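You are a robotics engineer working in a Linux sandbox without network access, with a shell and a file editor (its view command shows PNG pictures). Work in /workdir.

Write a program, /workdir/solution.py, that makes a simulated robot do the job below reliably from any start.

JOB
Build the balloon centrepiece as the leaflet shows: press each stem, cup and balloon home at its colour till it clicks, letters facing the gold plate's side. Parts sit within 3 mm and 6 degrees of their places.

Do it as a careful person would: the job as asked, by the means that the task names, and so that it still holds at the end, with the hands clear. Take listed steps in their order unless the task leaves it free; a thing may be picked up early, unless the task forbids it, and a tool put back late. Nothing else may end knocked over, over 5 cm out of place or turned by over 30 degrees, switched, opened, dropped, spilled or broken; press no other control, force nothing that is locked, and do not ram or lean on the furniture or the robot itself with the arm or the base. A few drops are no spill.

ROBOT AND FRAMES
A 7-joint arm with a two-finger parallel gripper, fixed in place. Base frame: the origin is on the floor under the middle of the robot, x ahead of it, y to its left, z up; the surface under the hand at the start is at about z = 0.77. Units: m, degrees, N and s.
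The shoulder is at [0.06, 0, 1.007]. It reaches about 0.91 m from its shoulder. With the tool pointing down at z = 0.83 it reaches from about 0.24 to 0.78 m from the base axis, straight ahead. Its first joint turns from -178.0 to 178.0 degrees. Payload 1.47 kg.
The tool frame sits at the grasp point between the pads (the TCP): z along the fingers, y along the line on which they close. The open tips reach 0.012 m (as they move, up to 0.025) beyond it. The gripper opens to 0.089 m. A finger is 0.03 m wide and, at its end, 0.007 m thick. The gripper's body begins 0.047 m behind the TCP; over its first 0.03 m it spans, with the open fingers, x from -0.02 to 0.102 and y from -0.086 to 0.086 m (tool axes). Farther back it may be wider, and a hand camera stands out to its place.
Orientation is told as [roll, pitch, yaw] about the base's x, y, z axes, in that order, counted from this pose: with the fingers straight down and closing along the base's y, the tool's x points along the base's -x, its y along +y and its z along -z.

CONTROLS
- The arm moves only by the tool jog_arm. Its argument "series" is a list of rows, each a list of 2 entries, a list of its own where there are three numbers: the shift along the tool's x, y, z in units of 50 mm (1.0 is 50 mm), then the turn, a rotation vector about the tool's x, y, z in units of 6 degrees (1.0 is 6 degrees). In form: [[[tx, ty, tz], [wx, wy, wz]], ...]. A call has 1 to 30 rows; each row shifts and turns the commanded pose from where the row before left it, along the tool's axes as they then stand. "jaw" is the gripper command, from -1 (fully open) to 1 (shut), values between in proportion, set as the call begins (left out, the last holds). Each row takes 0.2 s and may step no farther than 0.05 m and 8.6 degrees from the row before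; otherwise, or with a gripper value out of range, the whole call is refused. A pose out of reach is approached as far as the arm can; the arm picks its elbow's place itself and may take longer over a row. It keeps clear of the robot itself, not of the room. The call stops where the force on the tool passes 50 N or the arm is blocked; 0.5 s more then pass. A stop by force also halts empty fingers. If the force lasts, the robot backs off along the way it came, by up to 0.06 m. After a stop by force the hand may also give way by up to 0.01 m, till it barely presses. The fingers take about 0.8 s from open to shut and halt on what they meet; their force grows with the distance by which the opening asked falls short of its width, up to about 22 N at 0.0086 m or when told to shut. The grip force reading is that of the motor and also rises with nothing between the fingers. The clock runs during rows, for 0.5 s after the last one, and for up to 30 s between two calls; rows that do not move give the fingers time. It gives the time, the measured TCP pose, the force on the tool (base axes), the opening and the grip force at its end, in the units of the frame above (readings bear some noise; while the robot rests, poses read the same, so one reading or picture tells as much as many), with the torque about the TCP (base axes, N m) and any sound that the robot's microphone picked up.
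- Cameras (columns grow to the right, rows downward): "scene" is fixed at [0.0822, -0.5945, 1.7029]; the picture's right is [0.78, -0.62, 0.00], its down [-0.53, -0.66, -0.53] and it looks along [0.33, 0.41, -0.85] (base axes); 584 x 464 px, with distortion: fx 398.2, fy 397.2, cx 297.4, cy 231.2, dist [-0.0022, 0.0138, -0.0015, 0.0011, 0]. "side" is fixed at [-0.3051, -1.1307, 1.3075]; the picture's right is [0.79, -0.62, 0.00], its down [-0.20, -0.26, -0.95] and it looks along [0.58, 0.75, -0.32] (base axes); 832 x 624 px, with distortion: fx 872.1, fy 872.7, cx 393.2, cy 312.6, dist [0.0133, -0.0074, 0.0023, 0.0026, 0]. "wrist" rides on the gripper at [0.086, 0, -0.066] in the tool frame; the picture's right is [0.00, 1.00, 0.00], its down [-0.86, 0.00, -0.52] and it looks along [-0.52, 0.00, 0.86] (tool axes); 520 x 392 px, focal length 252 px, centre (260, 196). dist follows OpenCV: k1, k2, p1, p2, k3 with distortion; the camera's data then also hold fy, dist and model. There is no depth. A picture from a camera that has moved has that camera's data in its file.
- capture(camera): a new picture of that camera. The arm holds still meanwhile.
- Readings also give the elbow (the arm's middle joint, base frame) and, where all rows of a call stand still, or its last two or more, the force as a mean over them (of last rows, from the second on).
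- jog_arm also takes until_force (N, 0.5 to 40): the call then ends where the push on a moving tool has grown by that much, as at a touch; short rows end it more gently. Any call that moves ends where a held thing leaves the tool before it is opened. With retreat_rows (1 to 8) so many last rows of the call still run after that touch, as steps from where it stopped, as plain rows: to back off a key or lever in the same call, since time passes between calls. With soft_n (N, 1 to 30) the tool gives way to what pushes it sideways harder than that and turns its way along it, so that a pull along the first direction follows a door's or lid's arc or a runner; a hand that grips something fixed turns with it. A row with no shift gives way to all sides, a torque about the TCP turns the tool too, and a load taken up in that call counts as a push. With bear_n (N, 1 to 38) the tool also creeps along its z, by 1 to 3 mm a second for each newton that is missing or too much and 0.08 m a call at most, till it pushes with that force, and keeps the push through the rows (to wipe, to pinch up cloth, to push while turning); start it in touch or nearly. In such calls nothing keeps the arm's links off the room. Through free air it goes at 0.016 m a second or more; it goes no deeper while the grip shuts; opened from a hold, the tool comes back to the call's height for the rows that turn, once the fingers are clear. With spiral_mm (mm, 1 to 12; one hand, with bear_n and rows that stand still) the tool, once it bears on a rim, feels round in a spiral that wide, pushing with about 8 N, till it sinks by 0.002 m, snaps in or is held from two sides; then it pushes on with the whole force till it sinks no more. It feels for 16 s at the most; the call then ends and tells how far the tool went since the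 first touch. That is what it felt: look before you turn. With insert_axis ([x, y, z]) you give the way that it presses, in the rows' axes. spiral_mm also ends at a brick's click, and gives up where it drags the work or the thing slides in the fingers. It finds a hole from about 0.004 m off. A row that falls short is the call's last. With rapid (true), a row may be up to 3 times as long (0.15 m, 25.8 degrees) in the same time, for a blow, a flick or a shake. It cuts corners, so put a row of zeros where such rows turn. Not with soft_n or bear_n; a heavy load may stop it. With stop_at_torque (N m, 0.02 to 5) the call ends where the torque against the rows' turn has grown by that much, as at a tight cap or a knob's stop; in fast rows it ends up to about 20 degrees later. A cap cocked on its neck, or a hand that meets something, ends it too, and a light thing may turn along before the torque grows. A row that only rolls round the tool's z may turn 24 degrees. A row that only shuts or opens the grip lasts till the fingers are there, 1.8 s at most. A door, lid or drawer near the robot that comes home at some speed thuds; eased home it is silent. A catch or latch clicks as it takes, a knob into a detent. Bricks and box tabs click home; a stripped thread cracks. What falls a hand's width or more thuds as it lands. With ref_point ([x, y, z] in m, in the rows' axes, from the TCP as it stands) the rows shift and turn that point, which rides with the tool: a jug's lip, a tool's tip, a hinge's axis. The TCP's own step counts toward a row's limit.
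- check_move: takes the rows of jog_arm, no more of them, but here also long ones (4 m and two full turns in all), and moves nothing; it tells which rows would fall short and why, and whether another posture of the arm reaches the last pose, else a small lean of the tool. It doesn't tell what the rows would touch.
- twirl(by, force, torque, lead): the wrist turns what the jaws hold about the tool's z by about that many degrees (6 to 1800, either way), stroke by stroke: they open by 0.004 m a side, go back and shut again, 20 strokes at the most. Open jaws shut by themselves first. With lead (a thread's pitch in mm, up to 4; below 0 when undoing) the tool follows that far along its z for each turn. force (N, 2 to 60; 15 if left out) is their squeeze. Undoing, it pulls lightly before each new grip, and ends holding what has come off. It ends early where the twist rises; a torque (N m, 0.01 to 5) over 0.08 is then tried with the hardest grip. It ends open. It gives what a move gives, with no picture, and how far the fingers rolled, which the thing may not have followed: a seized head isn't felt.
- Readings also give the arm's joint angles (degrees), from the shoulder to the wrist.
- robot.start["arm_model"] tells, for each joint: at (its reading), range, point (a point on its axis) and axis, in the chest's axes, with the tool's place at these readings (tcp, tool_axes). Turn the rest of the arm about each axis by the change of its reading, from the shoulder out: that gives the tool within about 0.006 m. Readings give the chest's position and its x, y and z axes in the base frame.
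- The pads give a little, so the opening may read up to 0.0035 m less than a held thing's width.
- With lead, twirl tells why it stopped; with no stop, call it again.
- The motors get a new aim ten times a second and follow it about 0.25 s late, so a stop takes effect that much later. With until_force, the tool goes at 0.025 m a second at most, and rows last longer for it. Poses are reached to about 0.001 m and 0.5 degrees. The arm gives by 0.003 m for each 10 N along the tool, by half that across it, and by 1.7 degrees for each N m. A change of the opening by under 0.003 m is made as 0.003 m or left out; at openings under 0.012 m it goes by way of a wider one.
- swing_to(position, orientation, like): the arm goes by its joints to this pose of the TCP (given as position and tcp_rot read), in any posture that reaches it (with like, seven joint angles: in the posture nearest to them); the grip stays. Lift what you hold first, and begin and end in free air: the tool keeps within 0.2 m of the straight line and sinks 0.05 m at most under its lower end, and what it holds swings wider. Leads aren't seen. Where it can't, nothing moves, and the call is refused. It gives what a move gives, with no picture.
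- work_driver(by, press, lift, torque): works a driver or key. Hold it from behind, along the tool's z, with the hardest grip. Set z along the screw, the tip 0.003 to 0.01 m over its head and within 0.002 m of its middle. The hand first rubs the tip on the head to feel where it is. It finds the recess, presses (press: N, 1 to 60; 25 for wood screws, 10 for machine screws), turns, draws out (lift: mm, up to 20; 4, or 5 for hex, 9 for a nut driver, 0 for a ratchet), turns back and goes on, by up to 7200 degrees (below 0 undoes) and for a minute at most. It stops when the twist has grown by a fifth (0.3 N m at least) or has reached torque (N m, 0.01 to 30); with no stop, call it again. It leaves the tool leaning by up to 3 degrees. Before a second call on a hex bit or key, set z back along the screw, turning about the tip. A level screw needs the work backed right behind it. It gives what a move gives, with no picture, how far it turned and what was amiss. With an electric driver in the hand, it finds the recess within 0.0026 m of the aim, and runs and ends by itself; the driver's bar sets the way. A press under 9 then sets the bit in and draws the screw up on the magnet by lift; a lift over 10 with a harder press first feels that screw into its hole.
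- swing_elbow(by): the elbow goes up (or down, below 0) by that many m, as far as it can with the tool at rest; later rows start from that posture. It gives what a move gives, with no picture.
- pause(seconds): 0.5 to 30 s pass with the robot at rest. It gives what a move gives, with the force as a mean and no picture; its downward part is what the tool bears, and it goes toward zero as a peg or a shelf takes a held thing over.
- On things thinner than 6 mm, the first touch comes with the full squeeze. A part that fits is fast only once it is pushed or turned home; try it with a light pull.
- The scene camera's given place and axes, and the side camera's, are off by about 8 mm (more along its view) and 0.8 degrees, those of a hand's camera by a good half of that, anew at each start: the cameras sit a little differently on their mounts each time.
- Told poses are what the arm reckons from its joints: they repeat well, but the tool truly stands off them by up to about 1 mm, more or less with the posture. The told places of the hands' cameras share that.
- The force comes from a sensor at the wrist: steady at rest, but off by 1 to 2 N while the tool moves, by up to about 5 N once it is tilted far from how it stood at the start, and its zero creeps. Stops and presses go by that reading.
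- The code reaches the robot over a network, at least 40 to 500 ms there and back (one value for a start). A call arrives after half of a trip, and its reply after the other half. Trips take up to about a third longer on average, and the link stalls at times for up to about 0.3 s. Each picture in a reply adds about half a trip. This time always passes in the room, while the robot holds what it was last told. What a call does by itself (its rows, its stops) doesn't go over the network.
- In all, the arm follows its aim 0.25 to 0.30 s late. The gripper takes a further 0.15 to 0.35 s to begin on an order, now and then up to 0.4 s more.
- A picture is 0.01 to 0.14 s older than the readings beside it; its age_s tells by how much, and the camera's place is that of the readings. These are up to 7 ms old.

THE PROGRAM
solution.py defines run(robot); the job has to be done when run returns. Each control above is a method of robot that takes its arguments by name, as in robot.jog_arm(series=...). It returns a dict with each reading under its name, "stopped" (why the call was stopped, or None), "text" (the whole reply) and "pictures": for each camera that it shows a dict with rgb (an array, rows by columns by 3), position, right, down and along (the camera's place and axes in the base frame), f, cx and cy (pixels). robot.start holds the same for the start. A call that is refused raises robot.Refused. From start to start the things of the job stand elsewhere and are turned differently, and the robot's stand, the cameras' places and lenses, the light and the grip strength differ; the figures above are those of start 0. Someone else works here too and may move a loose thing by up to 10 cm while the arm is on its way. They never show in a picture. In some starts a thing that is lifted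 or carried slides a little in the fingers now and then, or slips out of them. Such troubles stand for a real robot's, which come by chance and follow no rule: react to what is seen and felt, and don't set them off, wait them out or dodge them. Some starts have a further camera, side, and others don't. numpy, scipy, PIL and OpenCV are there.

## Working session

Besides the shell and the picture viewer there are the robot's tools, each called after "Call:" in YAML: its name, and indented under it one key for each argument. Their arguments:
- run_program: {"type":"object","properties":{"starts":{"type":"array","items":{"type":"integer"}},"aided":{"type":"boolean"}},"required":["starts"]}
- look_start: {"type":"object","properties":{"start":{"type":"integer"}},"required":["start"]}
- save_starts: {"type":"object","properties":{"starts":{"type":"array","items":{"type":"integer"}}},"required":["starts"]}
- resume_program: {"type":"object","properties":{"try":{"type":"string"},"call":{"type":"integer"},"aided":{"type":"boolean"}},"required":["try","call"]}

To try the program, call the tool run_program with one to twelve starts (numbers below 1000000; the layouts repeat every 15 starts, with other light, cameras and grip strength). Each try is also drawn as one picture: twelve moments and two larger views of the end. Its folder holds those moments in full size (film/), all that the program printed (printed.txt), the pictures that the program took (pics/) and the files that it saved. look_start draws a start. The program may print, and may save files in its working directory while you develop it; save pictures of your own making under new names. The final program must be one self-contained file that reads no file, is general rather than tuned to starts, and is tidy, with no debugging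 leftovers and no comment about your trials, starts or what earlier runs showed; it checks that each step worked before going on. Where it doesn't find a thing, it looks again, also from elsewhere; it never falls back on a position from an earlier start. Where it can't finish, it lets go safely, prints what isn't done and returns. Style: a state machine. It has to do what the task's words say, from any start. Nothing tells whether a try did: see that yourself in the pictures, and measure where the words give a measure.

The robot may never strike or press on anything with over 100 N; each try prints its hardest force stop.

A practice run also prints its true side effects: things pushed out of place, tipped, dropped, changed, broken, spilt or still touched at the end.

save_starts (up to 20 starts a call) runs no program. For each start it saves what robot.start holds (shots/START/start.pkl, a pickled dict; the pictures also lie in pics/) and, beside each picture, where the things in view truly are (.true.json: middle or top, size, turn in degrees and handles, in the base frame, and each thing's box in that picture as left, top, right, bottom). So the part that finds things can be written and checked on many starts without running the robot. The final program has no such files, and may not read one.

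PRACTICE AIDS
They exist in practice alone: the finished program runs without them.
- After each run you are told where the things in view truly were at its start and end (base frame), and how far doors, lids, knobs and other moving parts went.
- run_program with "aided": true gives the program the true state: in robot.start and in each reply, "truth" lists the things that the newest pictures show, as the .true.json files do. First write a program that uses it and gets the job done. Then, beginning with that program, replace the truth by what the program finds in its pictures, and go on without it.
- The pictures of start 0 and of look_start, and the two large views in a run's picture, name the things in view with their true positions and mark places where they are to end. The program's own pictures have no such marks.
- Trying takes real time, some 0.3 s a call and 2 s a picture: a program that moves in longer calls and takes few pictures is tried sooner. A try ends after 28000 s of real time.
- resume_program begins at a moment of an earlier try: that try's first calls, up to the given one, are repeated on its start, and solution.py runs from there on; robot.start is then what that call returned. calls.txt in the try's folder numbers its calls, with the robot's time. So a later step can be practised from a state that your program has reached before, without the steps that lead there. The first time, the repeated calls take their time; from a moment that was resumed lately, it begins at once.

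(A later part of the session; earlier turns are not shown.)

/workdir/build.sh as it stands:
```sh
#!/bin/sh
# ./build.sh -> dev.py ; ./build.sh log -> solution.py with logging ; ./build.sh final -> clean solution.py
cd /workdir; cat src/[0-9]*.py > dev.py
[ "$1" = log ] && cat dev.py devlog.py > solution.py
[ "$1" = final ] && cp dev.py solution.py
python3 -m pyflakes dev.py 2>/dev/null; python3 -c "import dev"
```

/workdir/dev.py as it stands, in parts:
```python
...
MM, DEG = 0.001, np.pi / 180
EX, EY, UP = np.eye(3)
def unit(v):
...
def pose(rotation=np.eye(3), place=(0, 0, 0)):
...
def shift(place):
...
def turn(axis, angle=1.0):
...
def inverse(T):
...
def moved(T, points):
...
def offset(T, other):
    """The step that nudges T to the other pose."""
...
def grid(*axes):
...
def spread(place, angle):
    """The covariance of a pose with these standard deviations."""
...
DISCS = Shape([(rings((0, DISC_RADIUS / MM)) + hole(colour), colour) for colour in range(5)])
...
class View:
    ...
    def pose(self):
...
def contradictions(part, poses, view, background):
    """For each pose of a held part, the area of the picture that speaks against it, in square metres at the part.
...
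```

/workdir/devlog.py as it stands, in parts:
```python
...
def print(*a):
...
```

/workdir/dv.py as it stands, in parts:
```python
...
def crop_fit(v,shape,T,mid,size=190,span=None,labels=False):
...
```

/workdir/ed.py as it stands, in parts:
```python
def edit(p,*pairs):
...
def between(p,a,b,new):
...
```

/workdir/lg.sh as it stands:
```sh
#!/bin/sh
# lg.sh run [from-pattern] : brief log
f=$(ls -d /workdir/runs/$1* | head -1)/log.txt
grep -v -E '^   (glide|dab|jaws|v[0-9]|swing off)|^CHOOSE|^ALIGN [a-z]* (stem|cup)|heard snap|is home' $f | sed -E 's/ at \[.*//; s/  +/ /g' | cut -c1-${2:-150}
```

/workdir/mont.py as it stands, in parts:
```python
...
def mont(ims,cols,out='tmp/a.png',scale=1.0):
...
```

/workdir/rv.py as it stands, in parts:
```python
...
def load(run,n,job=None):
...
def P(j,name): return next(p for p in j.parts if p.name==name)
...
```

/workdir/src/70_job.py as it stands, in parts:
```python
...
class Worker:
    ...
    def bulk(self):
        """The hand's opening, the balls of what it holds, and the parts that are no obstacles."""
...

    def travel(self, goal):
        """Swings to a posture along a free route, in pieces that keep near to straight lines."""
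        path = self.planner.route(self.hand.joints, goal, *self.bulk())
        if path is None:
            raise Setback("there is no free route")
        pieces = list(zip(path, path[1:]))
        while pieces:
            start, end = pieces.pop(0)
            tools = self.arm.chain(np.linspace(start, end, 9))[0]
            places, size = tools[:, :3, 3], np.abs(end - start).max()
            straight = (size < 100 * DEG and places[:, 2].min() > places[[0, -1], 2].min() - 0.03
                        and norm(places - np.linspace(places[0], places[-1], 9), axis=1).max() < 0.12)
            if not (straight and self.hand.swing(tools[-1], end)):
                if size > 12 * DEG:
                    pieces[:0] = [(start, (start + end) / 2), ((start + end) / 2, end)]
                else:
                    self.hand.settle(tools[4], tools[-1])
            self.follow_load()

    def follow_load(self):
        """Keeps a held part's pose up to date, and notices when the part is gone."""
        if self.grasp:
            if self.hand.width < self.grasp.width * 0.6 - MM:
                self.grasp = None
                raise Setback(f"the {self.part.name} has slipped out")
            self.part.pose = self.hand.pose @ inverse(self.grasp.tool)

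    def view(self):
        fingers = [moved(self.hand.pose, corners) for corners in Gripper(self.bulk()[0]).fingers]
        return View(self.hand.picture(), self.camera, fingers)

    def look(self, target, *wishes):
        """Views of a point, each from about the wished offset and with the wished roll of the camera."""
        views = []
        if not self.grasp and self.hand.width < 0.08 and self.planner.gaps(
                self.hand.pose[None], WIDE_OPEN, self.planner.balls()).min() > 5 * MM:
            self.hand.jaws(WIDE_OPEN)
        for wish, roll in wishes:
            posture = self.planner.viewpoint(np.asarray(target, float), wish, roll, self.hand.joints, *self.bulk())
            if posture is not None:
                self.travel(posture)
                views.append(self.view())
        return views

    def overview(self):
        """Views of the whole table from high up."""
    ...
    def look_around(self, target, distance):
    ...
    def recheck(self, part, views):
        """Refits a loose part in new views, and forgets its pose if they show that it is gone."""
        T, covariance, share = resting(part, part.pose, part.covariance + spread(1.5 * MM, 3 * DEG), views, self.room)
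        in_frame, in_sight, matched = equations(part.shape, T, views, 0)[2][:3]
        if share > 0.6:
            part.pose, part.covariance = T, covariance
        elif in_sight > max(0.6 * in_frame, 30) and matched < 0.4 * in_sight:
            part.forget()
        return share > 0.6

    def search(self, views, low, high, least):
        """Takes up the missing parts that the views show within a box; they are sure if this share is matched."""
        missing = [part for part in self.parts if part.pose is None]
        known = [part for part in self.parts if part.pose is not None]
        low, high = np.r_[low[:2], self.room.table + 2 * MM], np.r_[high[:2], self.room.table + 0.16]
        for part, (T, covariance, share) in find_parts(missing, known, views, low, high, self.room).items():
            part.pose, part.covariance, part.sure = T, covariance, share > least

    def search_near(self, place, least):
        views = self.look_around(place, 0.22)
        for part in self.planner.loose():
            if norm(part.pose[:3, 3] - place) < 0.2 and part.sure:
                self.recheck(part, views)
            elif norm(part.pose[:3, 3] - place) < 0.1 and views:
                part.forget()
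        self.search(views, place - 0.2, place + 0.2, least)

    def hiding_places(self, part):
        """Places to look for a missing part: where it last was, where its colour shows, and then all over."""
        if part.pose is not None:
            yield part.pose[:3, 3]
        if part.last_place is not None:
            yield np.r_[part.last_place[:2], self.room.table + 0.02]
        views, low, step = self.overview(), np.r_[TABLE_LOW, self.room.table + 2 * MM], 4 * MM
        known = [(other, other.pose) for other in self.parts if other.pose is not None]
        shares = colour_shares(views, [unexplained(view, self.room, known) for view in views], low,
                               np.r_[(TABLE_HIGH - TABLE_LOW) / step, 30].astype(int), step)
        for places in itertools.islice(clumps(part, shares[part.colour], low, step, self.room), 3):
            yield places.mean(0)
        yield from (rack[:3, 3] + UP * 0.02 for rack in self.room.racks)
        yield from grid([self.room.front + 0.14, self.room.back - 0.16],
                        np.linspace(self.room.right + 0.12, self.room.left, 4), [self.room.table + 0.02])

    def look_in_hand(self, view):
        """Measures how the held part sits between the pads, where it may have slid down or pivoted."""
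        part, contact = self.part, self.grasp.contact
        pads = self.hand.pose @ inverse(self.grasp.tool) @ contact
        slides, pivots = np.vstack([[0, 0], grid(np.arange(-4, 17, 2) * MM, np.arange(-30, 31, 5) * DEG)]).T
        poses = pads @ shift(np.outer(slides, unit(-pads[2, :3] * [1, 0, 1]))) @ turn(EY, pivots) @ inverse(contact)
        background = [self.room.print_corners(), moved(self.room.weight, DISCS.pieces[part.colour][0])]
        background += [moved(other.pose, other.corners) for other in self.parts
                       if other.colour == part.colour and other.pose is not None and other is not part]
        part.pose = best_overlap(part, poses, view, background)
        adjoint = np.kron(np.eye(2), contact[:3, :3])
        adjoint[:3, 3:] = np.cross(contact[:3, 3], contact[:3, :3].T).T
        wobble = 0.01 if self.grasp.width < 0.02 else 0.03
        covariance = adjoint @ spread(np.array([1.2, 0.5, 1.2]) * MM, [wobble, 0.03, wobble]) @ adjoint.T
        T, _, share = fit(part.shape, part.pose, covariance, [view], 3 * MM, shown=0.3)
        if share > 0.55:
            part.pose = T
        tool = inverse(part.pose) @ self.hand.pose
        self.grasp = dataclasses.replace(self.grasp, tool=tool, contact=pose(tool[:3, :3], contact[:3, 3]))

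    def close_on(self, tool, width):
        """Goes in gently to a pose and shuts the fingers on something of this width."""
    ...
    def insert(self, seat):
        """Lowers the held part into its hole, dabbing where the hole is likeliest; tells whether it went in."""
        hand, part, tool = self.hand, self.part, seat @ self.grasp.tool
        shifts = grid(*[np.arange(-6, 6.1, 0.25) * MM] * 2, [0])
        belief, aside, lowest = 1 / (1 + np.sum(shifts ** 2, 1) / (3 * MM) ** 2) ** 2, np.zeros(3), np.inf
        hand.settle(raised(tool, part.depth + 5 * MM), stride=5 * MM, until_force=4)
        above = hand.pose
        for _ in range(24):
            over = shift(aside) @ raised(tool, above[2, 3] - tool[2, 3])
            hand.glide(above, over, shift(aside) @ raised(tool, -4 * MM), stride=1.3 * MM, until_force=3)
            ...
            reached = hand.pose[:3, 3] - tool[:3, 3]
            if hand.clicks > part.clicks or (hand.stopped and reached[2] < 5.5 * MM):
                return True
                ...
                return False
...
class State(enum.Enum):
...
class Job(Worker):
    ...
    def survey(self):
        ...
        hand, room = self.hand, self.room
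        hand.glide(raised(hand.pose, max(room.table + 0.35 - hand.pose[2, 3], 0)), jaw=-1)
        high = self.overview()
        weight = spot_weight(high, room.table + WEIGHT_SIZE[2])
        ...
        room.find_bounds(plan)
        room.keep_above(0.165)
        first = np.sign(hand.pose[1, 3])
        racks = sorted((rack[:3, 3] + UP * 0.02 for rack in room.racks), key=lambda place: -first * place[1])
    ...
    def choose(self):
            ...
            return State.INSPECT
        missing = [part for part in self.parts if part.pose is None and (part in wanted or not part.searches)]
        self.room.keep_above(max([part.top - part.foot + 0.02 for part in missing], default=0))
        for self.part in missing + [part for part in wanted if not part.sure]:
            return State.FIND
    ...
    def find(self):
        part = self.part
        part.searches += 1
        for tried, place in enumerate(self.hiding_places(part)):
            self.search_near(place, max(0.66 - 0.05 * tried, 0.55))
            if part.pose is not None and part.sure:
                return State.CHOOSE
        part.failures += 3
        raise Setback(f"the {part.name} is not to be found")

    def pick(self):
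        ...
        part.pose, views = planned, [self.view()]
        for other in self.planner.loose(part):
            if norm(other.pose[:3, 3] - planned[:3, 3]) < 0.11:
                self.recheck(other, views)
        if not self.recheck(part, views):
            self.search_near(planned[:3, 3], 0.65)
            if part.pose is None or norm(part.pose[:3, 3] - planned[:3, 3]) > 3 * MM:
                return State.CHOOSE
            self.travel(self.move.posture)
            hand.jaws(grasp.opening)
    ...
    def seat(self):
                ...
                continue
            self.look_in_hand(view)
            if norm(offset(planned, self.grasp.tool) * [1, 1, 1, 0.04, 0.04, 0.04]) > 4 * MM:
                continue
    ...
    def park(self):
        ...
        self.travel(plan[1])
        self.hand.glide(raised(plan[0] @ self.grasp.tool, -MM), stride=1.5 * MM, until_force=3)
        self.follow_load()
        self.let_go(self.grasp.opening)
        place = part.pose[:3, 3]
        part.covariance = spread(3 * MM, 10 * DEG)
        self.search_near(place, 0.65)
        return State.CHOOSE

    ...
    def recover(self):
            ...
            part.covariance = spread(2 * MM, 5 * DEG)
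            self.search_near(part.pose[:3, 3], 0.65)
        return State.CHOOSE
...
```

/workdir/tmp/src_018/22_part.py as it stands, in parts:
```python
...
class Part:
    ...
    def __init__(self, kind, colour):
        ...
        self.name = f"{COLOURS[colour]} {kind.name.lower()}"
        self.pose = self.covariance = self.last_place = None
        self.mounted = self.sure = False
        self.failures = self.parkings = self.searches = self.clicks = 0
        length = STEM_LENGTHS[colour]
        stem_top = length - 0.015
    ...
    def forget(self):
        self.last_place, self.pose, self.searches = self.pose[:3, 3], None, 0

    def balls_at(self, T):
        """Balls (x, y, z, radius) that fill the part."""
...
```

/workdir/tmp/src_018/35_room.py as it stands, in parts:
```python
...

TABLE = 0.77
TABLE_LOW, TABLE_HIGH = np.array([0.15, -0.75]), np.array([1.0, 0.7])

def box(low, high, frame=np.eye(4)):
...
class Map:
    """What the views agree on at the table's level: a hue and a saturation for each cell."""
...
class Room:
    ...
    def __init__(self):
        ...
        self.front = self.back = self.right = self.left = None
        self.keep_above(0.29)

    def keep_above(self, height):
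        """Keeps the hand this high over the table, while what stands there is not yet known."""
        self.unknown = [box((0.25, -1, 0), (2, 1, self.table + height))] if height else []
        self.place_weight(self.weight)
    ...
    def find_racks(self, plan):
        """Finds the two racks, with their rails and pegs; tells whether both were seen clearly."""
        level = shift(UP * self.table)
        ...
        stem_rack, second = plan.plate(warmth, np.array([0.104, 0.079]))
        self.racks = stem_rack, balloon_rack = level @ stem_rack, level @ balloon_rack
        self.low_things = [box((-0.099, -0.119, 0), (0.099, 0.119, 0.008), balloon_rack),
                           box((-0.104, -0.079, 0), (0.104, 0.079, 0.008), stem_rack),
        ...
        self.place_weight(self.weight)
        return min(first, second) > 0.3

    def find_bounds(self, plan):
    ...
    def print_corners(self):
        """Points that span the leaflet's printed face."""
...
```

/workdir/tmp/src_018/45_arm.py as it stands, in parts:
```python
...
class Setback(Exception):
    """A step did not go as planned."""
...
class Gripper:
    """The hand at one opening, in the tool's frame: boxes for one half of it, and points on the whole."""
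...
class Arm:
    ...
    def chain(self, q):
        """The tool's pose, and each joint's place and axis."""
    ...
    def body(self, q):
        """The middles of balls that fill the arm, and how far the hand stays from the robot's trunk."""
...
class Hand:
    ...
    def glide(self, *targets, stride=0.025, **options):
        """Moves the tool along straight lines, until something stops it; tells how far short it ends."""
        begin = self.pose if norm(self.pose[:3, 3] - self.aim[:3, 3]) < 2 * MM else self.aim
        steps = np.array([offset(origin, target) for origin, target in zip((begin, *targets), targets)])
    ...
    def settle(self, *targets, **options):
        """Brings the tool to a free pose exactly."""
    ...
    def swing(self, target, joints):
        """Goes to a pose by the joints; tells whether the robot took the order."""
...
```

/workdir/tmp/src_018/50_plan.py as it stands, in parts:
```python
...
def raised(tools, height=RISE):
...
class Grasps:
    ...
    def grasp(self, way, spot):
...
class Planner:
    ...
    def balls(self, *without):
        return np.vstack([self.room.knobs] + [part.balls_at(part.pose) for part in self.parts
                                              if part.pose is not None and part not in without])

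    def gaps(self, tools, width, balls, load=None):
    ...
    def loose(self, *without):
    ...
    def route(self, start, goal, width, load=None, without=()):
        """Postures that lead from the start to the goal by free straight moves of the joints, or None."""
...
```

```bash
cd /workdir && python3 - <<'E'
from ed import *
edit('22_part.py',
('''        self.pose = self.covariance = self.last_place = None
        self.mounted = self.sure = False
        self.failures = self.parkings = self.searches = self.clicks = 0
''','''        self.pose = self.covariance = self.last_pose = None
        self.mounted = self.sure = self.unfound = False
        self.failures = self.parkings = self.false_alarms = self.clicks = 0
'''),
('''        self.last_place, self.pose, self.searches = self.pose[:3, 3], None, 0
''','''        self.last_pose, self.pose = self.pose, None

    def is_unmoved(self, T):
        """Whether a pose agrees with the one that was last forgotten."""
        return self.last_pose is not None and norm(self.balls_at(T)[[0, -1]].mean(0) * 0 + moved(
            T, np.outer([self.foot, self.top], UP)) - moved(self.last_pose, np.outer([self.foot, self.top], UP))) < 0
'''))
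between('22_part.py','    def is_unmoved(','    def balls_at(','''    def is_unmoved(self):
        """Whether the part's ends are where they were when it was last lost from sight."""
        ends = np.outer([self.foot, self.top], UP)
        return self.last_pose is not None and np.abs(moved(self.pose - self.last_pose, ends)).max() < 4 * MM

''')
edit('45_arm.py',('self.aim[:3, 3]) < 2 * MM else','self.aim[:3, 3]) < 4 * MM else'))
edit('50_plan.py',('''        return np.vstack([self.room.knobs] + [part.balls_at(part.pose) for part in self.parts
                                              if part.pose is not None and part not in without])
''','''        """Balls that fill the parts.  One that is lost from sight may still be where it was."""
        poses = [(part, part.last_pose if part.pose is None and not part.unfound else part.pose) for part in self.parts]
        return np.vstack([self.room.knobs] + [part.balls_at(T) for part, T in poses if T is not None and part not in without])
'''))
between('70_job.py','    def travel(','    def follow_load(','''    def travel(self, goal):
        """Swings to a posture along a free route, which is planned anew if the arm strays from it."""
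        for _ in range(3):
            path = self.planner.route(self.hand.joints, goal, *self.bulk())
            if path is None:
                raise Setback("there is no free route")
            if self.follow(path):
                return
        raise Setback("the arm does not keep to its route")

    def follow(self, path):
        """Swings along a path in short, straight pieces; tells whether the arm kept to it."""
        pieces = list(zip(path, path[1:]))
        while pieces:
            start, end = pieces.pop(0)
            if norm(np.diff(self.arm.body(np.array([start, self.hand.joints]))[0], axis=0), axis=-1).max() > 0.035:
                return False
            q = np.linspace(start, end, 9)
            tools, size = self.arm.chain(q)[0], np.abs(end - start).max()
            places, wrist_straight = tools[:, :3, 3], np.abs(q[:, 5]).min() < 30 * DEG
            straight = (size < (20 if wrist_straight else 45) * DEG
                        and norm(places - np.linspace(places[0], places[-1], 9), axis=1).max() < 0.08)
            if not (straight and self.hand.swing(tools[-1], end)):
                if size > 12 * DEG:
                    pieces[:0] = [(start, q[4]), (q[4], end)]
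                else:
                    self.hand.settle(tools[4], tools[-1])
            self.follow_load()
        return True

''')
edit('70_job.py',
('''        views = []
        if not self.grasp and self.hand.width''','''        views = []
        self.mind_missing()
        if not self.grasp and self.hand.width'''),
('''    def look(self, target''','''    def mind_missing(self):
        """Keeps the hand above the height of the parts that may now stand anywhere."""
        heights = [part.top - part.foot + 0.02 for part in self.parts if part.pose is None and not part.unfound]
        self.room.keep_above(max(heights, default=0) if self.room.racks else 0.29)
        lowest = moved(self.hand.pose, Gripper(self.bulk()[0]).points)[:, 2].min() - self.room.table
        if lowest < self.room.headroom:
            self.hand.glide(raised(self.hand.pose, self.room.headroom + 0.01 - lowest), until_force=8)

    def look(self, target'''),
('''            part.pose, part.covariance, part.sure = T, covariance, share > least
''','''            part.pose, part.covariance, part.unfound = T, covariance, False
            part.sure = share > least or part.is_unmoved()
            part.false_alarms += part.is_unmoved()
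'''))
between('70_job.py','    def search_near(','    def hiding_places(','''    def search_near(self, place):
        """Looks around a place, checks the parts that should be there, and takes up missing ones."""
        views, before = self.look_around(place, 0.22), self.planner.loose()
        for part in before:
            if norm(part.pose[:3, 3] - place) < 0.2 and part.sure:
                self.recheck(part, views)
            elif norm(part.pose[:3, 3] - place) < 0.1 and views:
                part.forget()
        if sum(part.pose is None and part.sure for part in before) > 2:
            self.room.find_racks(Map(views + self.overview(), self.room.table + 4 * MM))
        self.search(views, place - 0.2, place + 0.2, 0.68)
        self.mind_missing()

''')
edit('70_job.py',
('''        if part.last_place is not None:
            yield np.r_[part.last_place[:2], self.room.table + 0.02]
''','''        if part.last_pose is not None:
            yield np.r_[part.last_pose[:2, 3], self.room.table + 0.02]
'''))
between('70_job.py','    def look_in_hand(','        adjoint = np.kron','''    def look_in_hand(self, view):
        """Measures how the held part sits between the pads; tells whether it has slid down or pivoted by much."""
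        part, contact = self.part, self.grasp.contact
        pads = self.hand.pose @ inverse(self.grasp.tool) @ contact
        slides, pivots = np.vstack([[0, 0], grid(np.arange(-2, 25, 2) * MM, np.arange(-30, 31, 7.5) * DEG)]).T
        poses = pads @ shift(np.outer(slides, unit(-pads[2, :3] * [1, 0, 1]))) @ turn(EY, pivots) @ inverse(contact)
        background = [self.room.print_corners(), moved(self.room.weight, DISCS.pieces[part.colour][0])]
        background += [moved(other.pose, other.corners) for other in self.parts
                       if other.colour == part.colour and other.pose is not None and other is not part]
        against = contradictions(part, poses, view, background) / (self.grasp.width * MM)
        slipped = against[(slides < 5 * MM) & (np.abs(pivots) < 8 * DEG)].min() > against.min() + 1
        part.pose = poses[np.argmin(against + (slides / 0.03) ** 2 + pivots ** 2 * 2) if slipped else 0]
''')
edit('70_job.py',
('''contact=pose(tool[:3, :3], contact[:3, 3]))
''','''contact=pose(tool[:3, :3], contact[:3, 3]))
        return slipped
'''),
('(hand.stopped and reached[2] < 5.5 * MM)','(hand.stopped and reached[2] < 6.5 * MM)'),
('''        hand.glide(raised(hand.pose, max(room.table + 0.35 - hand.pose[2, 3], 0)), jaw=-1)
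''','''        room.racks = []
'''),
('''        room.keep_above(0.165)
''',''),
('''        missing = [part for part in self.parts if part.pose is None and (part in wanted or not part.searches)]
        self.room.keep_above(max([part.top - part.foot + 0.02 for part in missing], default=0))
''','''        self.mind_missing()
        missing = [part for part in self.parts if part.pose is None and (part in wanted or not part.unfound)]
'''),
('''        part.searches += 1
        for tried, place in enumerate(self.hiding_places(part)):
            self.search_near(place, max(0.66 - 0.05 * tried, 0.55))
            if part.pose is not None and part.sure:
                return State.CHOOSE
        part.failures += 3
''','''        part.unfound = False
        for place in self.hiding_places(part):
            self.search_near(place)
            if part.pose is not None and not part.sure:
                self.search_near(part.pose[:3, 3])
            if part.pose is not None and part.sure:
                return State.CHOOSE
        part.failures += 3
        part.pose, part.unfound = None, True
'''),
('''        for other in self.planner.loose(part):
            if norm(other.pose[:3, 3] - planned[:3, 3]) < 0.11:
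                self.recheck(other, views)
        if not self.recheck(part, views):
            self.search_near(planned[:3, 3], 0.65)
            if part.pose is None or norm(part.pose[:3, 3] - planned[:3, 3]) > 3 * MM:
                return State.CHOOSE
''','''        neighbours = [other for other in self.planner.loose(part)
                      if norm(other.pose[:3, 3] - planned[:3, 3]) < 0.11 and other.false_alarms < 2]
        for other in neighbours:
            self.recheck(other, views)
        if not self.recheck(part, views) or any(other.pose is None for other in neighbours):
            self.search_near(planned[:3, 3])
            if self.room.headroom or any(other.pose is None or not other.is_near() for other in neighbours):
                return State.CHOOSE
'''),
('''            self.look_in_hand(view)
            if norm(offset(planned''','''            if self.look_in_hand(view):
                return State.PARK
            if norm(offset(planned'''),
('''        self.hand.glide(raised(plan[0] @ self.grasp.tool, -MM), stride=1.5 * MM, until_force=3)
        self.follow_load()
''','''        self.hand.glide(raised(plan[0] @ self.grasp.tool, -6 * MM), stride=1.5 * MM, until_force=3)
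        self.hand.glide(raised(self.hand.pose, 0.8 * MM))
        self.follow_load()
'''),
('''        place = part.pose[:3, 3]
        part.covariance = spread(3 * MM, 10 * DEG)
        self.search_near(place, 0.65)
''','''        part.covariance = spread(3 * MM, 10 * DEG)
        self.search_near(part.pose[:3, 3])
'''),
('self.search_near(part.pose[:3, 3], 0.65)','self.search_near(part.pose[:3, 3])'),
)
edit('35_room.py',('''        self.unknown = [box(''','''        self.headroom = height
        self.unknown = [box('''))
E
sed -n '/    def pick(self):/,/    def seat/p' src/70_job.py
```

```text
    def pick(self):
        hand, part, grasp, planned = self.hand, self.part, self.move.grasp, self.move.rest
        if self.planner.gaps(hand.pose[None], grasp.opening, self.planner.balls()).min() > 3 * MM:
            hand.jaws(grasp.opening)
        self.travel(self.move.posture)
        if abs(hand.width - grasp.opening) > 2 * MM:
            hand.jaws(grasp.opening)
        part.pose, views = planned, [self.view()]
        neighbours = [other for other in self.planner.loose(part)
                      if norm(other.pose[:3, 3] - planned[:3, 3]) < 0.11 and other.false_alarms < 2]
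        for other in neighbours:
            self.recheck(other, views)
        if not self.recheck(part, views) or any(other.pose is None for other in neighbours):
            self.search_near(planned[:3, 3])
            if self.room.headroom or any(other.pose is None or not other.is_near() for other in neighbours):
                return State.CHOOSE
            self.travel(self.move.posture)
            hand.jaws(grasp.opening)
        change = offset(planned @ grasp.contact, part.pose @ grasp.contact)
        if norm(change[:3]) > 4 * MM or norm(change[3:]) > 8 * DEG:
            return State.CHOOSE
        tool = part.pose @ grasp.tool
        lowest = [moved(T, Gripper(grasp.width).points)[:, 2].min() for T in (planned @ grasp.tool, tool)]
        self.close_on(raised(tool, max(lowest[0] - lowest[1] - 0.5 * MM, 0)), grasp.width)
        tool = inverse(part.pose) @ hand.pose
        self.grasp = dataclasses.replace(grasp, tool=tool @ shift(EY * (inverse(tool) @ grasp.contact)[1, 3]))
        hand.glide(self.planner.lifting(part, self.grasp), stride=5 * MM)
        self.follow_load()
        return State.SEAT if self.move.direct else State.PARK

    def seat(self):
```

```bash
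cd /workdir && python3 - <<'E'
from ed import *
between('70_job.py','        neighbours = [other for other in self.planner.loose(part)','            self.travel(self.move.posture)\n            hand.jaws','''        for other in self.planner.loose(part):
            if norm(other.pose[:3, 3] - planned[:3, 3]) < 0.11:
                self.recheck(other, views)
        seen = self.recheck(part, views)
        if self.missing():
            return State.CHOOSE
        if not seen:
            if not self.search_near(planned[:3, 3]):
                return State.CHOOSE
''')
edit('70_job.py',
('''    def mind_missing(self):''','''    def missing(self):
        """The parts that are lost from sight and have yet to be searched for."""
        return [part for part in self.parts if part.pose is None and not part.unfound]

    def mind_missing(self):'''),
('''        heights = [part.top - part.foot + 0.02 for part in self.parts if part.pose is None and not part.unfound]
        self.room.keep_above(max(heights, default=0) if self.room.racks else 0.29)
''','''        height = max([part.top - part.foot + 0.02 for part in self.missing()], default=0)
        self.room.keep_above(height if self.room.racks else TALLEST)
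'''),
('''        elif in_sight > max(0.6 * in_frame, 30) and matched < 0.4 * in_sight:
''','''        elif in_sight > max(0.6 * in_frame, 30) and matched < 0.4 * in_sight and len(views) > part.false_alarms // 2:
'''),
('''        """Looks around a place, checks the parts that should be there, and takes up missing ones."""
''','''        """Looks around a place and takes up missing parts; tells whether the known ones were all still there."""
'''),
('''        if sum(part.pose is None and part.sure for part in before) > 2:
''','''        gone = [part for part in before if part.pose is None]
        if sum(part.sure for part in gone) > 2:
'''),
('''        self.search(views, place - 0.2, place + 0.2, 0.68)
        self.mind_missing()
''','''        self.search(views, place - 0.2, place + 0.2, 0.68)
        self.mind_missing()
        return not gone
'''),
('''        missing = [part for part in self.parts if part.pose is None and (part in wanted or not part.unfound)]
        for self.part in missing + [part for part in wanted if not part.sure]:
''','''        for self.part in self.missing() + [part for part in wanted if part.pose is None or not part.sure]:
'''),
('''        part.pose, part.unfound = None, True
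''','''        part.unfound = True
'''))
edit('35_room.py',('TABLE = 0.77\n','TABLE, TALLEST = 0.77, 0.29\n'),('self.keep_above(0.29)','self.keep_above(TALLEST)'),
('''        self.racks = stem_rack, balloon_rack = level @ stem_rack, level @ balloon_rack
''','''        if self.racks and min(first, second) < 0.3:
            return False
        self.racks = stem_rack, balloon_rack = level @ stem_rack, level @ balloon_rack
'''),
('''        return min(first, second) > 0.3
''','''        return True
'''),
('tells whether both were seen clearly."""','keeps the known ones unless both are seen clearly."""'))
E
./build.sh; cat > tmp/t56.py <<'E'
import sys; sys.path.insert(0,'/workdir')
from rv import *
import glob
for run,n,name in (('018_start13',136,'purple balloon'),('018_start3',len(glob.glob('/workdir/runs/018_start3/v*.pkl')),'teal balloon')):
    j,v=load(run,n); j.room.keep_above(0); p=P(j,name); W=j.room.weight
    R=inverse(W)@p.pose; print(run,n,R[:3,3]*1e3,'z',R[:3,2],'y',R[:3,1],'W',W[:3,3],W[:3,0],'leaflet',(inverse(W)@j.room.leaflet)[:3,3])
    for d in (0,.0016,.004):
        j.planner.daring=d; t=time.time(); m=j.planner.pick(p,j.hand.joints,False); print(d,m.cost,time.time()-t)
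    ims=[crop_fit(load(run,k,j)[1],p.shape,p.pose,p.pose[:3,3],330,.16) for k in range(n-3,n+1)]
    mont(ims,4,f'/workdir/tmp/b{run[-1]}{n}.png'); globals().setdefault('A',[]).extend(ims)
mont(A,4)
E
python3 tmp/t56.py
```

```text
018_start13 136 [97.01 55.72 11.21] z [ 0.24 -0.31 -0.92] y [-0.   -0.95  0.32] W [ 0.69 -0.02  0.8 ] [ 0.04 -1.   -0.  ] leaflet [ 0.11  0.06 -0.03]
0 inf 0.646092414855957
0.0016 inf 0.09624433517456055
0.004 inf 0.10153055191040039
018_start3 284 [-8.38 65.11 19.57] z [ 0.87 -0.49  0.08] y [-0.25 -0.28  0.93] W [ 0.49 -0.02  0.8 ] [ 0.04 -1.   -0.  ] leaflet [ 0.03  0.07 -0.03]
0 inf 0.5668280124664307
0.0016 inf 0.1165916919708252
0.004 inf 0.12134575843811035
```

View /workdir/tmp/a.png

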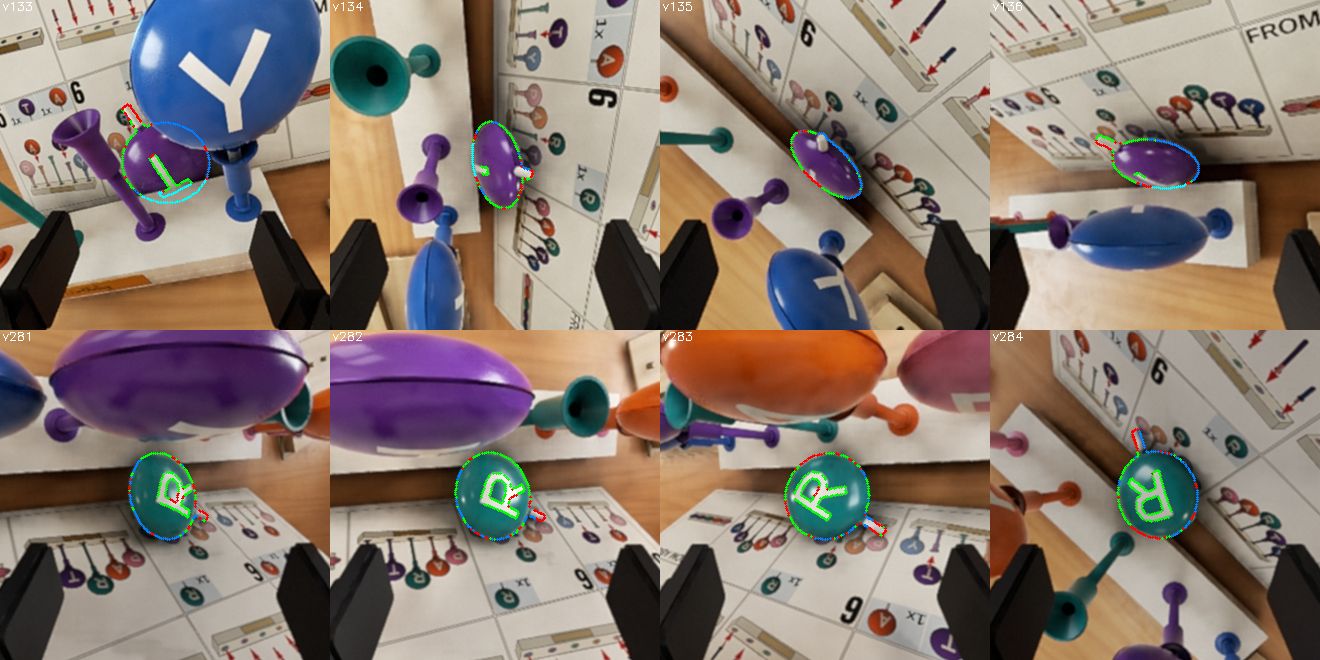

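```bash
cd /workdir && sed -i 's/_log(f"  inhand {_S\[.shares.\]} shift/_log(f"  inhand {_S['"'"'shares'"'"']}{'"'"' SLIP'"'"' if r else '"'"''"'"'} shift/' devlog.py && grep -n 'inhand' devlog.py | cut -c1-120 && ./build.sh log
```

```text
60:    _log(f"  inhand {_S['shares']}{' SLIP' if r else ''} shift{d[:3]*1e3} turn{d[3:]/DEG} before {e} after", _err(s.p
```

Call:
run_program:
  starts: [1013,2009]
  aided: true

```text
start 1013: the program ran to its end; ended at 3778 s after 2211 calls; force stops 0; side effects: none; picture: runs/023_start1013/film.png
truly, at the start (base frame, m): balloon weight middle [0.432, -0.019, 0.787], turned -94.0 degrees; pink balloon stem middle [0.416, 0.349, 0.785], turned 144.0 degrees; orange balloon stem middle [0.45, 0.228, 0.831], turned -89.0 degrees; teal balloon stem middle [0.448, 0.388, 0.853], turned -89.0 degrees; purple balloon stem middle [0.449, 0.308, 0.831], turned -89.0 degrees; blue balloon stem middle [0.412, 0.285, 0.785], turned 179.0 degrees; pink balloon cup middle [0.359, 0.267, 0.796], turned -89.0 degrees; orange balloon cup middle [0.366, 0.419, 0.784], turned 92.0 degrees; teal balloon cup middle [0.343, 0.192, 0.786], turned -56.0 degrees; purple balloon cup middle [0.358, 0.347, 0.796], turned -89.0 degrees; blue balloon cup middle [0.359, 0.307, 0.796], turned -89.0 degrees; pink foil balloon middle [0.73, -0.323, 0.788], turned -52.0 degrees; orange foil balloon middle [0.278, -0.436, 0.79], turned -115.0 degrees; teal foil balloon middle [0.751, -0.445, 0.788], turned -19.0 degrees; purple foil balloon middle [0.283, -0.166, 0.788], turned 167.0 degrees; blue foil balloon middle [0.46, -0.305, 0.807], turned 4.0 degrees
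truly, at the end (base frame, m): balloon weight middle [0.432, -0.019, 0.787], turned -94.0 degrees; pink balloon stem middle [0.442, 0.137, 0.817], turned 102.0 degrees; orange balloon stem middle [0.437, 0.059, 0.839], turned -104.0 degrees; teal balloon stem middle [0.432, -0.019, 0.862], turned -143.0 degrees; purple balloon stem middle [0.426, -0.097, 0.839], turned -136.0 degrees; blue balloon stem middle [0.421, -0.174, 0.817], turned -107.0 degrees; pink balloon cup middle [0.442, 0.137, 0.85], turned -114.0 degrees; orange balloon cup middle [0.437, 0.059, 0.895], turned 66.0 degrees; teal balloon cup middle [0.432, -0.019, 0.94], turned 35.0 degrees; purple balloon cup middle [0.426, -0.097, 0.895], turned 108.0 degrees; blue balloon cup middle [0.421, -0.174, 0.85], turned -122.0 degrees; pink foil balloon middle [0.442, 0.137, 0.902], turned -96.0 degrees; orange foil balloon middle [0.437, 0.059, 0.947], turned -93.0 degrees; teal foil balloon middle [0.432, -0.019, 0.992], turned -93.0 degrees; purple foil balloon middle [0.426, -0.097, 0.947], turned -94.0 degrees; blue foil balloon middle [0.421, -0.174, 0.902], turned -94.0 degrees
park: the orange balloon has slipped out
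The centrepiece is built.

start 2009: the program ran to its end; ended at 1021 s after 524 calls; force stops 0; side effects: none; picture: runs/023_start2009/film.png
truly, at the start (base frame, m): balloon weight middle [0.56, 0.022, 0.787], turned -99.0 degrees; pink balloon stem middle [0.525, 0.373, 0.808], turned -99.0 degrees; orange balloon stem middle [0.507, 0.254, 0.831], turned -99.0 degrees; teal balloon stem middle [0.531, 0.412, 0.853], turned -99.0 degrees; purple balloon stem middle [0.519, 0.333, 0.831], turned -99.0 degrees; blue balloon stem middle [0.513, 0.294, 0.808], turned -99.0 degrees; pink balloon cup middle [0.424, 0.308, 0.796], turned -99.0 degrees; orange balloon cup middle [0.427, 0.46, 0.784], turned 11.0 degrees; teal balloon cup middle [0.418, 0.268, 0.796], turned -99.0 degrees; purple balloon cup middle [0.471, 0.423, 0.788], turned 88.0 degrees; blue balloon cup middle [0.43, 0.347, 0.796], turned -99.0 degrees; pink foil balloon middle [0.601, -0.23, 0.832], turned -85.0 degrees; orange foil balloon middle [0.484, -0.401, 0.793], turned -20.0 degrees; teal foil balloon middle [0.61, -0.33, 0.832], turned -85.0 degrees; purple foil balloon middle [0.457, -0.242, 0.808], turned -157.0 degrees; blue foil balloon middle [0.519, -0.292, 0.832], turned -88.0 degrees
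truly, at the end (base frame, m): balloon weight middle [0.56, 0.022, 0.787], turned -99.0 degrees; pink balloon stem middle [0.584, 0.176, 0.817], turned -118.0 degrees; orange balloon stem middle [0.572, 0.099, 0.839], turned -114.0 degrees; teal balloon stem middle [0.56, 0.022, 0.862], turned -144.0 degrees; purple balloon stem middle [0.548, -0.055, 0.839], turned -137.0 degrees; blue balloon stem middle [0.537, -0.132, 0.817], turned -169.0 degrees; pink balloon cup middle [0.584, 0.176, 0.85], turned -126.0 degrees; orange balloon cup middle [0.572, 0.099, 0.895], turned 69.0 degrees; teal balloon cup middle [0.56, 0.022, 0.94], turned -130.0 degrees; purple balloon cup middle [0.548, -0.055, 0.895], turned -117.0 degrees; blue balloon cup middle [0.537, -0.132, 0.85], turned -159.0 degrees; pink foil balloon middle [0.584, 0.176, 0.902], turned -98.0 degrees; orange foil balloon middle [0.572, 0.099, 0.947], turned 80.0 degrees; teal foil balloon middle [0.56, 0.022, 0.992], turned -99.0 degrees; purple foil balloon middle [0.548, -0.055, 0.947], turned -98.0 degrees; blue foil balloon middle [0.537, -0.132, 0.902], turned 81.0 degrees
The centrepiece is built.
```

```bash
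cd /workdir; ./lg.sh 023_start1013 130 | grep -v -E 'found .* (stem|cup|balloon) 0\.[7-9]|weight True|recheck .* True|^PRESS|^ALIGN| set ' | awk '{k=$1" "$2" "$3; if (k==p) {n++} else {if(n>0) print "   (+"n")"; n=0; print}; p=k}' | head -150
```

```text
SURVEY t0 cpu0
 found orange balloon 0.66 [ 266.6 -430.8 789. ] err[-0.6 -0.1 -0. ] tilt 94.6/94
 mount [-0.3 -0.5 -3.3 -0.5 -0. -0.2] table 0.7694 bounds [ 270. 795. -480. 513.8] 6
 move purple stem direct=True c0.1 w10 phi0 psi0 pick0 cam- parttilt0
PICK purple stem t90 cpu22
 recheck orange stem False 0.00 err[-0.7 0.4 -0.3] tilt 0.3/0
SEAT purple stem t130 cpu22
 inhand [0.53] shift[-0. -0. 0.] turn[-0. -0. -0.] before err[-0.7 -0.8 -0.9] tilt 0.3/0 after err[-0.7 -0.8 -0.9] tilt 0.3/0
 insert purple stem True calls 3
 move teal stem direct=True c0.2 w10 phi0 psi0 pick0 cam- parttilt0
PICK teal stem t160 cpu24
SEAT teal stem t186 cpu24
 inhand [0.85] shift[-0.4 0.4 -0.7] turn[0.1 0.7 0. ] before err[ 1. 0.4 -2.1] tilt 0.2/0 after err[ 0.8 0.7 -1.4] tilt 0.7/0
 insert teal stem True calls 4
 move orange stem direct=True c0.1 w10 phi0 psi0 pick0 cam- parttilt0
PICK orange stem t217 cpu25
SEAT orange stem t233 cpu25
 inhand [0.63] shift[0.1 0.4 0.2] turn[ 0.6 -0.2 -0. ] before err[ 0.3 0.2 -1. ] tilt 0.3/0 after err[-0.1 0.4 -1.2] tilt 0.6/0
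 insert orange stem True calls 3
 move blue stem direct=True c4.1 w10 phi70 psi0 pick24 cam+ parttilt94
PICK blue stem t264 cpu29
 recheck purple cup False 0.26 lost
 recheck blue cup False 0.54 err[-0.4 0. -0.5] tilt 0.1/0
FIND purple cup t271 cpu29
 move blue stem direct=True c4.0 w10 phi70 psi0 pick25 cam+ parttilt95
PICK blue stem t300 cpu34
 recheck purple cup False 0.43 lost
FIND purple cup t321 cpu34
 move blue stem direct=True c4.1 w10 phi70 psi0 pick25 cam+ parttilt95
PICK blue stem t350 cpu38
 recheck purple cup False 0.47 err[-0.3 -0. -0.5] tilt 0.1/0
 recheck blue cup False 0.56 err[-0.8 0.1 -0.4] tilt 0.3/0
SEAT blue stem t382 cpu39
 inhand [0.53] shift[ 0. 0. -0.] turn[ 0. -0. -0.] before err[ 0.3 0.1 -0.4] tilt 0.1/1 after err[ 0.3 0.1 -0.4] tilt 0.1/1
 insert blue stem True calls 3
 move blue cup direct=False c3.6 w28 phi0 psi0 pick0 cam- parttilt0
PICK blue cup t426 cpu42
PARK blue cup t451 cpu42
 inhand [0.83] shift[-0.2 -0.1 0.6] turn[-0.1 0.5 -0.1] before err[-0.5 -0.3 -0.7] tilt 0.3/0 after err[-0.5 -0.3 -1.3] tilt 0.7/0
 move purple cup direct=False c3.6 w28 phi0 psi0 pick0 cam- parttilt0
PICK purple cup t505 cpu46
PARK purple cup t523 cpu46
 inhand [0.94] shift[ 0. -0.3 0.3] turn[ 0.8 0.4 -0.4] before err[-0.1 -0.8 -0.6] tilt 0.3/1 after err[-0.7 -0.8 -0.9] tilt 0.9/1
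 move pink stem direct=False c4.5 w7 phi100 psi0 pick6 cam- parttilt94
PICK pink stem t568 cpu50
PARK pink stem t595 cpu50
 inhand [0.41] shift[ 0. -0. -0.] turn[-0. -0. -0.] before err[ 0. 0.5 -0.1] tilt 95.5/94 after err[ 0. 0.5 -0.1] tilt 95.5/94
 move pink stem direct=False c5.5 w10 phi90 psi0 pick4 cam- parttilt94
PICK pink stem t637 cpu53
PARK pink stem t658 cpu53
 inhand [0.96] shift[ 0.7 -0.4 0.7] turn[-0. -0.8 -0.4] before err[-0.4 -0.8 0.1] tilt 96.2/94 after err[-0.7 -0.1 -0.5] tilt 95.4
 move pink stem direct=True c1.7 w10 phi70 psi0 pick24 cam+ parttilt94
PICK pink stem t693 cpu55
SEAT pink stem t714 cpu55
 inhand [0.51] shift[ 0. -0. 0.] turn[-0. -0. -0.] before err[-0.3 -0.7 0.4] tilt 0.1/1 after err[-0.3 -0.7 0.4] tilt 0.1/1
 insert pink stem True calls 2
 move pink cup direct=True c0.6 w28 phi0 psi0 pick0 cam- parttilt0
PICK pink cup t749 cpu57
SEAT pink cup t777 cpu57
 inhand [0.96] shift[-0.5 -0.4 0.4] turn[ 0.5 0.7 -0.1] before err[-0.2 0.1 -0. ] tilt 0.2/1 after err[-0.6 -0.4 -0.5] tilt 1.1/1
 insert pink cup True calls 3
 move purple cup direct=True c0.6 w28 phi0 psi0 pick0 cam- parttilt0
PICK purple cup t806 cpu58
SEAT purple cup t824 cpu58
 inhand [0.87] shift[-0.9 0.1 2.1] turn[-1.1 -1.3 -0.4] before err[-0.3 0.1 -0.7] tilt 0.3/1 after err[-0.3 -1.3 -2.9] tilt 1.5/1
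 insert purple cup True calls 4
 move blue cup direct=True c0.6 w28 phi0 psi0 pick0 cam- parttilt0
PICK blue cup t858 cpu59
SEAT blue cup t886 cpu59
 inhand [0.94] shift[-0. 0.4 0.8] turn[ 0.2 0.7 -0.2] before err[ 0.3 0.8 -0.5] tilt 0.1/0 after err[-0.1 0.9 -1.2] tilt 0.6/0
 insert blue cup True calls 2
 move orange cup direct=True c0.6 w18 phi70 psi0 pick14 cam- parttilt68
PICK orange cup t919 cpu60
SEAT orange cup t939 cpu60
 inhand [0.84] shift[-0.7 -0.3 1.1] turn[-0. 0.7 0.1] before err[ 0.4 0.9 -0.9] tilt 0.1/6 after err[-0.7 -0. -0.7] tilt 0.7/6
 insert orange cup True calls 16
 move teal cup direct=True c1.0 w18 phi70 psi0 pick26 cam- parttilt96
PICK teal cup t1019 cpu61
SEAT teal cup t1039 cpu61
 inhand [0.68] shift[-1.4 -0.1 1.2] turn[-0. 0.3 0. ] before err[ 0.1 1. -1. ] tilt 0.2/3 after err[-0.9 -0.3 -0. ] tilt 0.4/3
 insert teal cup True calls 2
 move pink balloon direct=True c0.8 w84 phi45 psi0 pick45 cam- parttilt90
PICK pink balloon t1072 cpu64
SEAT pink balloon t1096 cpu64
 inhand [0.87] shift[0.6 0.1 0.9] turn[ 0.3 0.6 -0.3] before err[ 0.2 -0.1 0.2] tilt 0.2/1 after err[ 0.1 -0.1 -0.8] tilt 0.9/1
 insert pink balloon True calls 3
 move blue balloon direct=True c2.1 w84 phi60 psi45 pick32 cam+ parttilt87
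PICK blue balloon t1139 cpu66
SEAT blue balloon t1163 cpu66
 inhand [0.76] shift[0.5 0.1 0.8] turn[-0.8 0.4 0.9] before err[ 0.2 0.2 -0.6] tilt 0.3/2 after err[-0.8 0.7 -0.7] tilt 1.2/2
 insert blue balloon True calls 2
FIND orange balloon t1233 cpu67
 move orange balloon direct=True c1.4 w84 phi64 psi-30 pick36 cam- parttilt94
PICK orange balloon t1264 cpu71
SEAT orange balloon t1282 cpu71
PARK orange balloon t1282 cpu71
 inhand [0.81] shift[-0.3 -0.3 0.1] turn[-0.1 1.2 0.1] before err[-0.7 -0.5 -0.9] tilt 94.2/94 after err[-1. -0.2 -0.9] tilt 95.2/
 move orange balloon direct=True c1.4 w84 phi64 psi-30 pick30 cam- parttilt90
PICK orange balloon t1329 cpu74
SEAT orange balloon t1347 cpu74
PARK orange balloon t1347 cpu74
 inhand [0.84] shift[-0.3 -0. 0.5] turn[ 0.5 0.8 -0.6] before err[-0.4 -0.7 -0.2] tilt 90.3/90 after err[-0.4 -0.5 -0.7] tilt 91.0
 move orange balloon direct=True c1.4 w84 phi64 psi-30 pick30 cam- parttilt90
PICK orange balloon t1389 cpu77
SEAT orange balloon t1406 cpu77
PARK orange balloon t1406 cpu77
 inhand [0.84] shift[-0.2 0. 0.6] turn[ 0.4 1.1 -0.3] before err[-0.7 -0.5 -0.7] tilt 90.3/90 after err[-0.6 -0.3 -1.1] tilt 91.2/
 move orange balloon direct=True c1.4 w84 phi64 psi-30 pick30 cam- parttilt90
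PICK orange balloon t1448 cpu80
SEAT orange balloon t1465 cpu80
PARK orange balloon t1465 cpu80
 inhand [0.86] shift[-0.4 -0.1 0.1] turn[-0.4 1. -1.2] before err[-0.9 -0.2 -1. ] tilt 90.2/90 after err[-1.2 0. -1. ] tilt 91.6/9
 move orange balloon direct=True c1.4 w84 phi64 psi-30 pick30 cam- parttilt90
PICK orange balloon t1509 cpu83
SEAT orange balloon t1527 cpu83
PARK orange balloon t1527 cpu83
 inhand [0.85] shift[-0.2 -0.2 0.6] turn[-0.3 0.9 -0.7] before err[-1. -0.5 -0.3] tilt 90.3/90 after err[-1. -0.3 -0.7] tilt 91.4/
 move orange balloon direct=True c1.4 w84 phi64 psi-30 pick30 cam- parttilt90
PICK orange balloon t1570 cpu86
SEAT orange balloon t1587 cpu86
PARK orange balloon t1587 cpu86
 inhand [0.85] shift[-0.6 0. 0.4] turn[-0.5 0.9 -0.7] before err[-0.5 -0.5 -0.9] tilt 90.2/90 after err[-0.8 -0.5 -1.3] tilt 91.4/
 move orange balloon direct=True c1.4 w84 phi64 psi-30 pick30 cam- parttilt90
PICK orange balloon t1629 cpu88
SEAT orange balloon t1646 cpu89
PARK orange balloon t1646 cpu89
 inhand [0.86] shift[0.1 0.1 0.7] turn[ 0. 1.1 -0.6] before err[-1.7 -0.4 -0.2] tilt 90.2/90 after err[-1.3 -0.2 -0.6] tilt 91.3/9
 move orange balloon direct=True c1.4 w84 phi64 psi-30 pick30 cam- parttilt90
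PICK orange balloon t1689 cpu91
SEAT orange balloon t1705 cpu91
PARK orange balloon t1705 cpu91
 inhand [0.85] shift[-0.3 -0. 1. ] turn[ 0.4 1. -0.4] before err[-0.9 -0. -0.6] tilt 90.1/90 after err[-0.7 0.2 -1.4] tilt 91.0/90
 move orange balloon direct=True c1.4 w84 phi64 psi-30 pick30 cam- parttilt90
PICK orange balloon t1749 cpu94
SEAT orange balloon t1768 cpu94
PARK orange balloon t1768 cpu94
 inhand [0.84] shift[-0.3 -0. 0.3] turn[ 0.4 1. -0.5] before err[-0.4 -0.7 -1. ] tilt 90.2/90 after err[-0.5 -0.6 -1.2] tilt 91.1/
 move orange balloon direct=True c1.4 w84 phi64 psi-30 pick30 cam- parttilt90
PICK orange balloon t1812 cpu97
SEAT orange balloon t1828 cpu97
PARK orange balloon t1828 cpu97
 inhand [0.84] shift[-0.2 -0.2 0.6] turn[ 0.1 1. -0.6] before err[-1.3 0. -0.5] tilt 90.3/90 after err[-1.2 0.4 -0.9] tilt 91.3/90
 move orange balloon direct=True c1.4 w84 phi64 psi-30 pick30 cam- parttilt90
PICK orange balloon t1870 cpu100
SEAT orange balloon t1886 cpu100
PARK orange balloon t1886 cpu100
 inhand [0.84] shift[-0.8 -0. 0.6] turn[ 0. 0.9 -0.8] before err[-0.2 -0. -0.5] tilt 90.4/90 after err[-0.5 -0. -1.3] tilt 91.3/90
 move orange balloon direct=True c1.4 w84 phi64 psi-30 pick30 cam- parttilt90
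PICK orange balloon t1930 cpu103
SEAT orange balloon t1946 cpu103
```

```bash
cd /workdir && grep -n -A3 -E '^PARK orange balloon' runs/023_start1013/log.txt | grep -E ' v[0-9]+' | head -3; grep -B22 -A12 'slipped out' runs/023_start1013/log.txt | cut -c1-140; grep -c 'swing REF' runs/023_*/log.txt; grep -c 'swing off' runs/023_*/log.txt; grep -h 'swing off' runs/023_*/log.txt | cut -c1-170 | sort -k3 -n -r | head -5
```

```text
568-   v084 c676
592-   v090 c715
616-   v096 c753
   v283 c1921
   v284 c1930
   v285 c1938
   v286 c1942
  recheck orange balloon True 0.87 err[-0.8  0.5 -0.1] tilt 90.0/90
CHOOSE  t3305 cpu173
  move orange balloon direct=True c1.4 w84 phi64 psi-30 pick30 cam- parttilt90
PICK orange balloon t3305 cpu175
   jaws 88.9 -> 88.9 F[0.8 1.1 0.4]
   v287 c1945
  recheck orange balloon True 0.90 err[-0.7  0.2 -0.6] tilt 90.3/90
   glide c1946 miss[0.  0.5 0.5] F[0.8 1.2 0.4] w88.9 5  
   glide c1947 miss[ 0.3 -0.6  0.2] F[0.6 1.1 0.2] w88.9 5  
   glide c1948 miss[-0.8  0.6  0.1] F[0.8 1.1 0.3] w88.9 4  
   jaws 0.0 -> 83.5 F[0.8 1.2 2.9]
   glide c1950 miss[ 0.3  0.1 -0.8] F[0.8 1.2 0. ] w83.5   
SEAT orange balloon t3324 cpu175
PARK orange balloon t3324 cpu175
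   v288 c1951
  inhand [0.87] shift[-0.7 -0.   0.2] turn[-0.3  0.9 -1.1] before err[-0.3  0.3 -0.4] tilt 90.3/90 after err[-0.8  0.3 -0.7] tilt 91.4/90
   glide c1953 miss[-0.2  0.3 41.3] F[0.8 1.  0.2] w58.3 3 stopped in row 1: 
   glide c1954 miss[ 0.4 -0.4  1.2] F[0.6 1.3 3.2] w0.0   
## park: the orange balloon has slipped out
RECOVER orange balloon t3328 cpu176
   jaws 10.0 -> 9.7 F[0.7 1.3 3.5]
   glide c1956 miss[-0.2  0.6 -1.8] F[0.7 1.  0.3] w10.1   
   jaws 88.9 -> 88.9 F[0.7 1.  0.2]
   v289 c1959
   v290 c1967
   v291 c1978
   v292 c1981
  recheck orange balloon False 0.09 lost
  found orange balloon 0.88 [ 644.4 -282.7  787.9] err[-1.2  0.  -0. ] tilt 90.3/90
CHOOSE  t3364 cpu177
  move orange balloon direct=True c1.4 w84 phi64 psi-30 pick30 cam- parttilt90
runs/023_start1013/log.txt:3
runs/023_start2009/log.txt:0
runs/023_start1013/log.txt:3
runs/023_start2009/log.txt:0
   swing off 7 [-25.5  36.    8.9  94.  105.2 -16.1 -38.5] [-0.4  0.2  0.1 -1.   3.1  0.  -3.4] [-0.6 -2.  -0.1]
   swing off 5 [-21.8  25.8   5.1 104.1  63.8  -4.6 -64.9] [-2.3 -0.1  2.4  0.5 -2.  -0.9  1.2] [-1.3 -1.6 -0.2]
   swing off 3 [-20.8  38.2  10.2  90.3 110.2 -29.4 -27.7] [-0.6 -0.1  1.1  0.2 -1.  -0.4  0.5] [0.9 2.3 0.2]
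```

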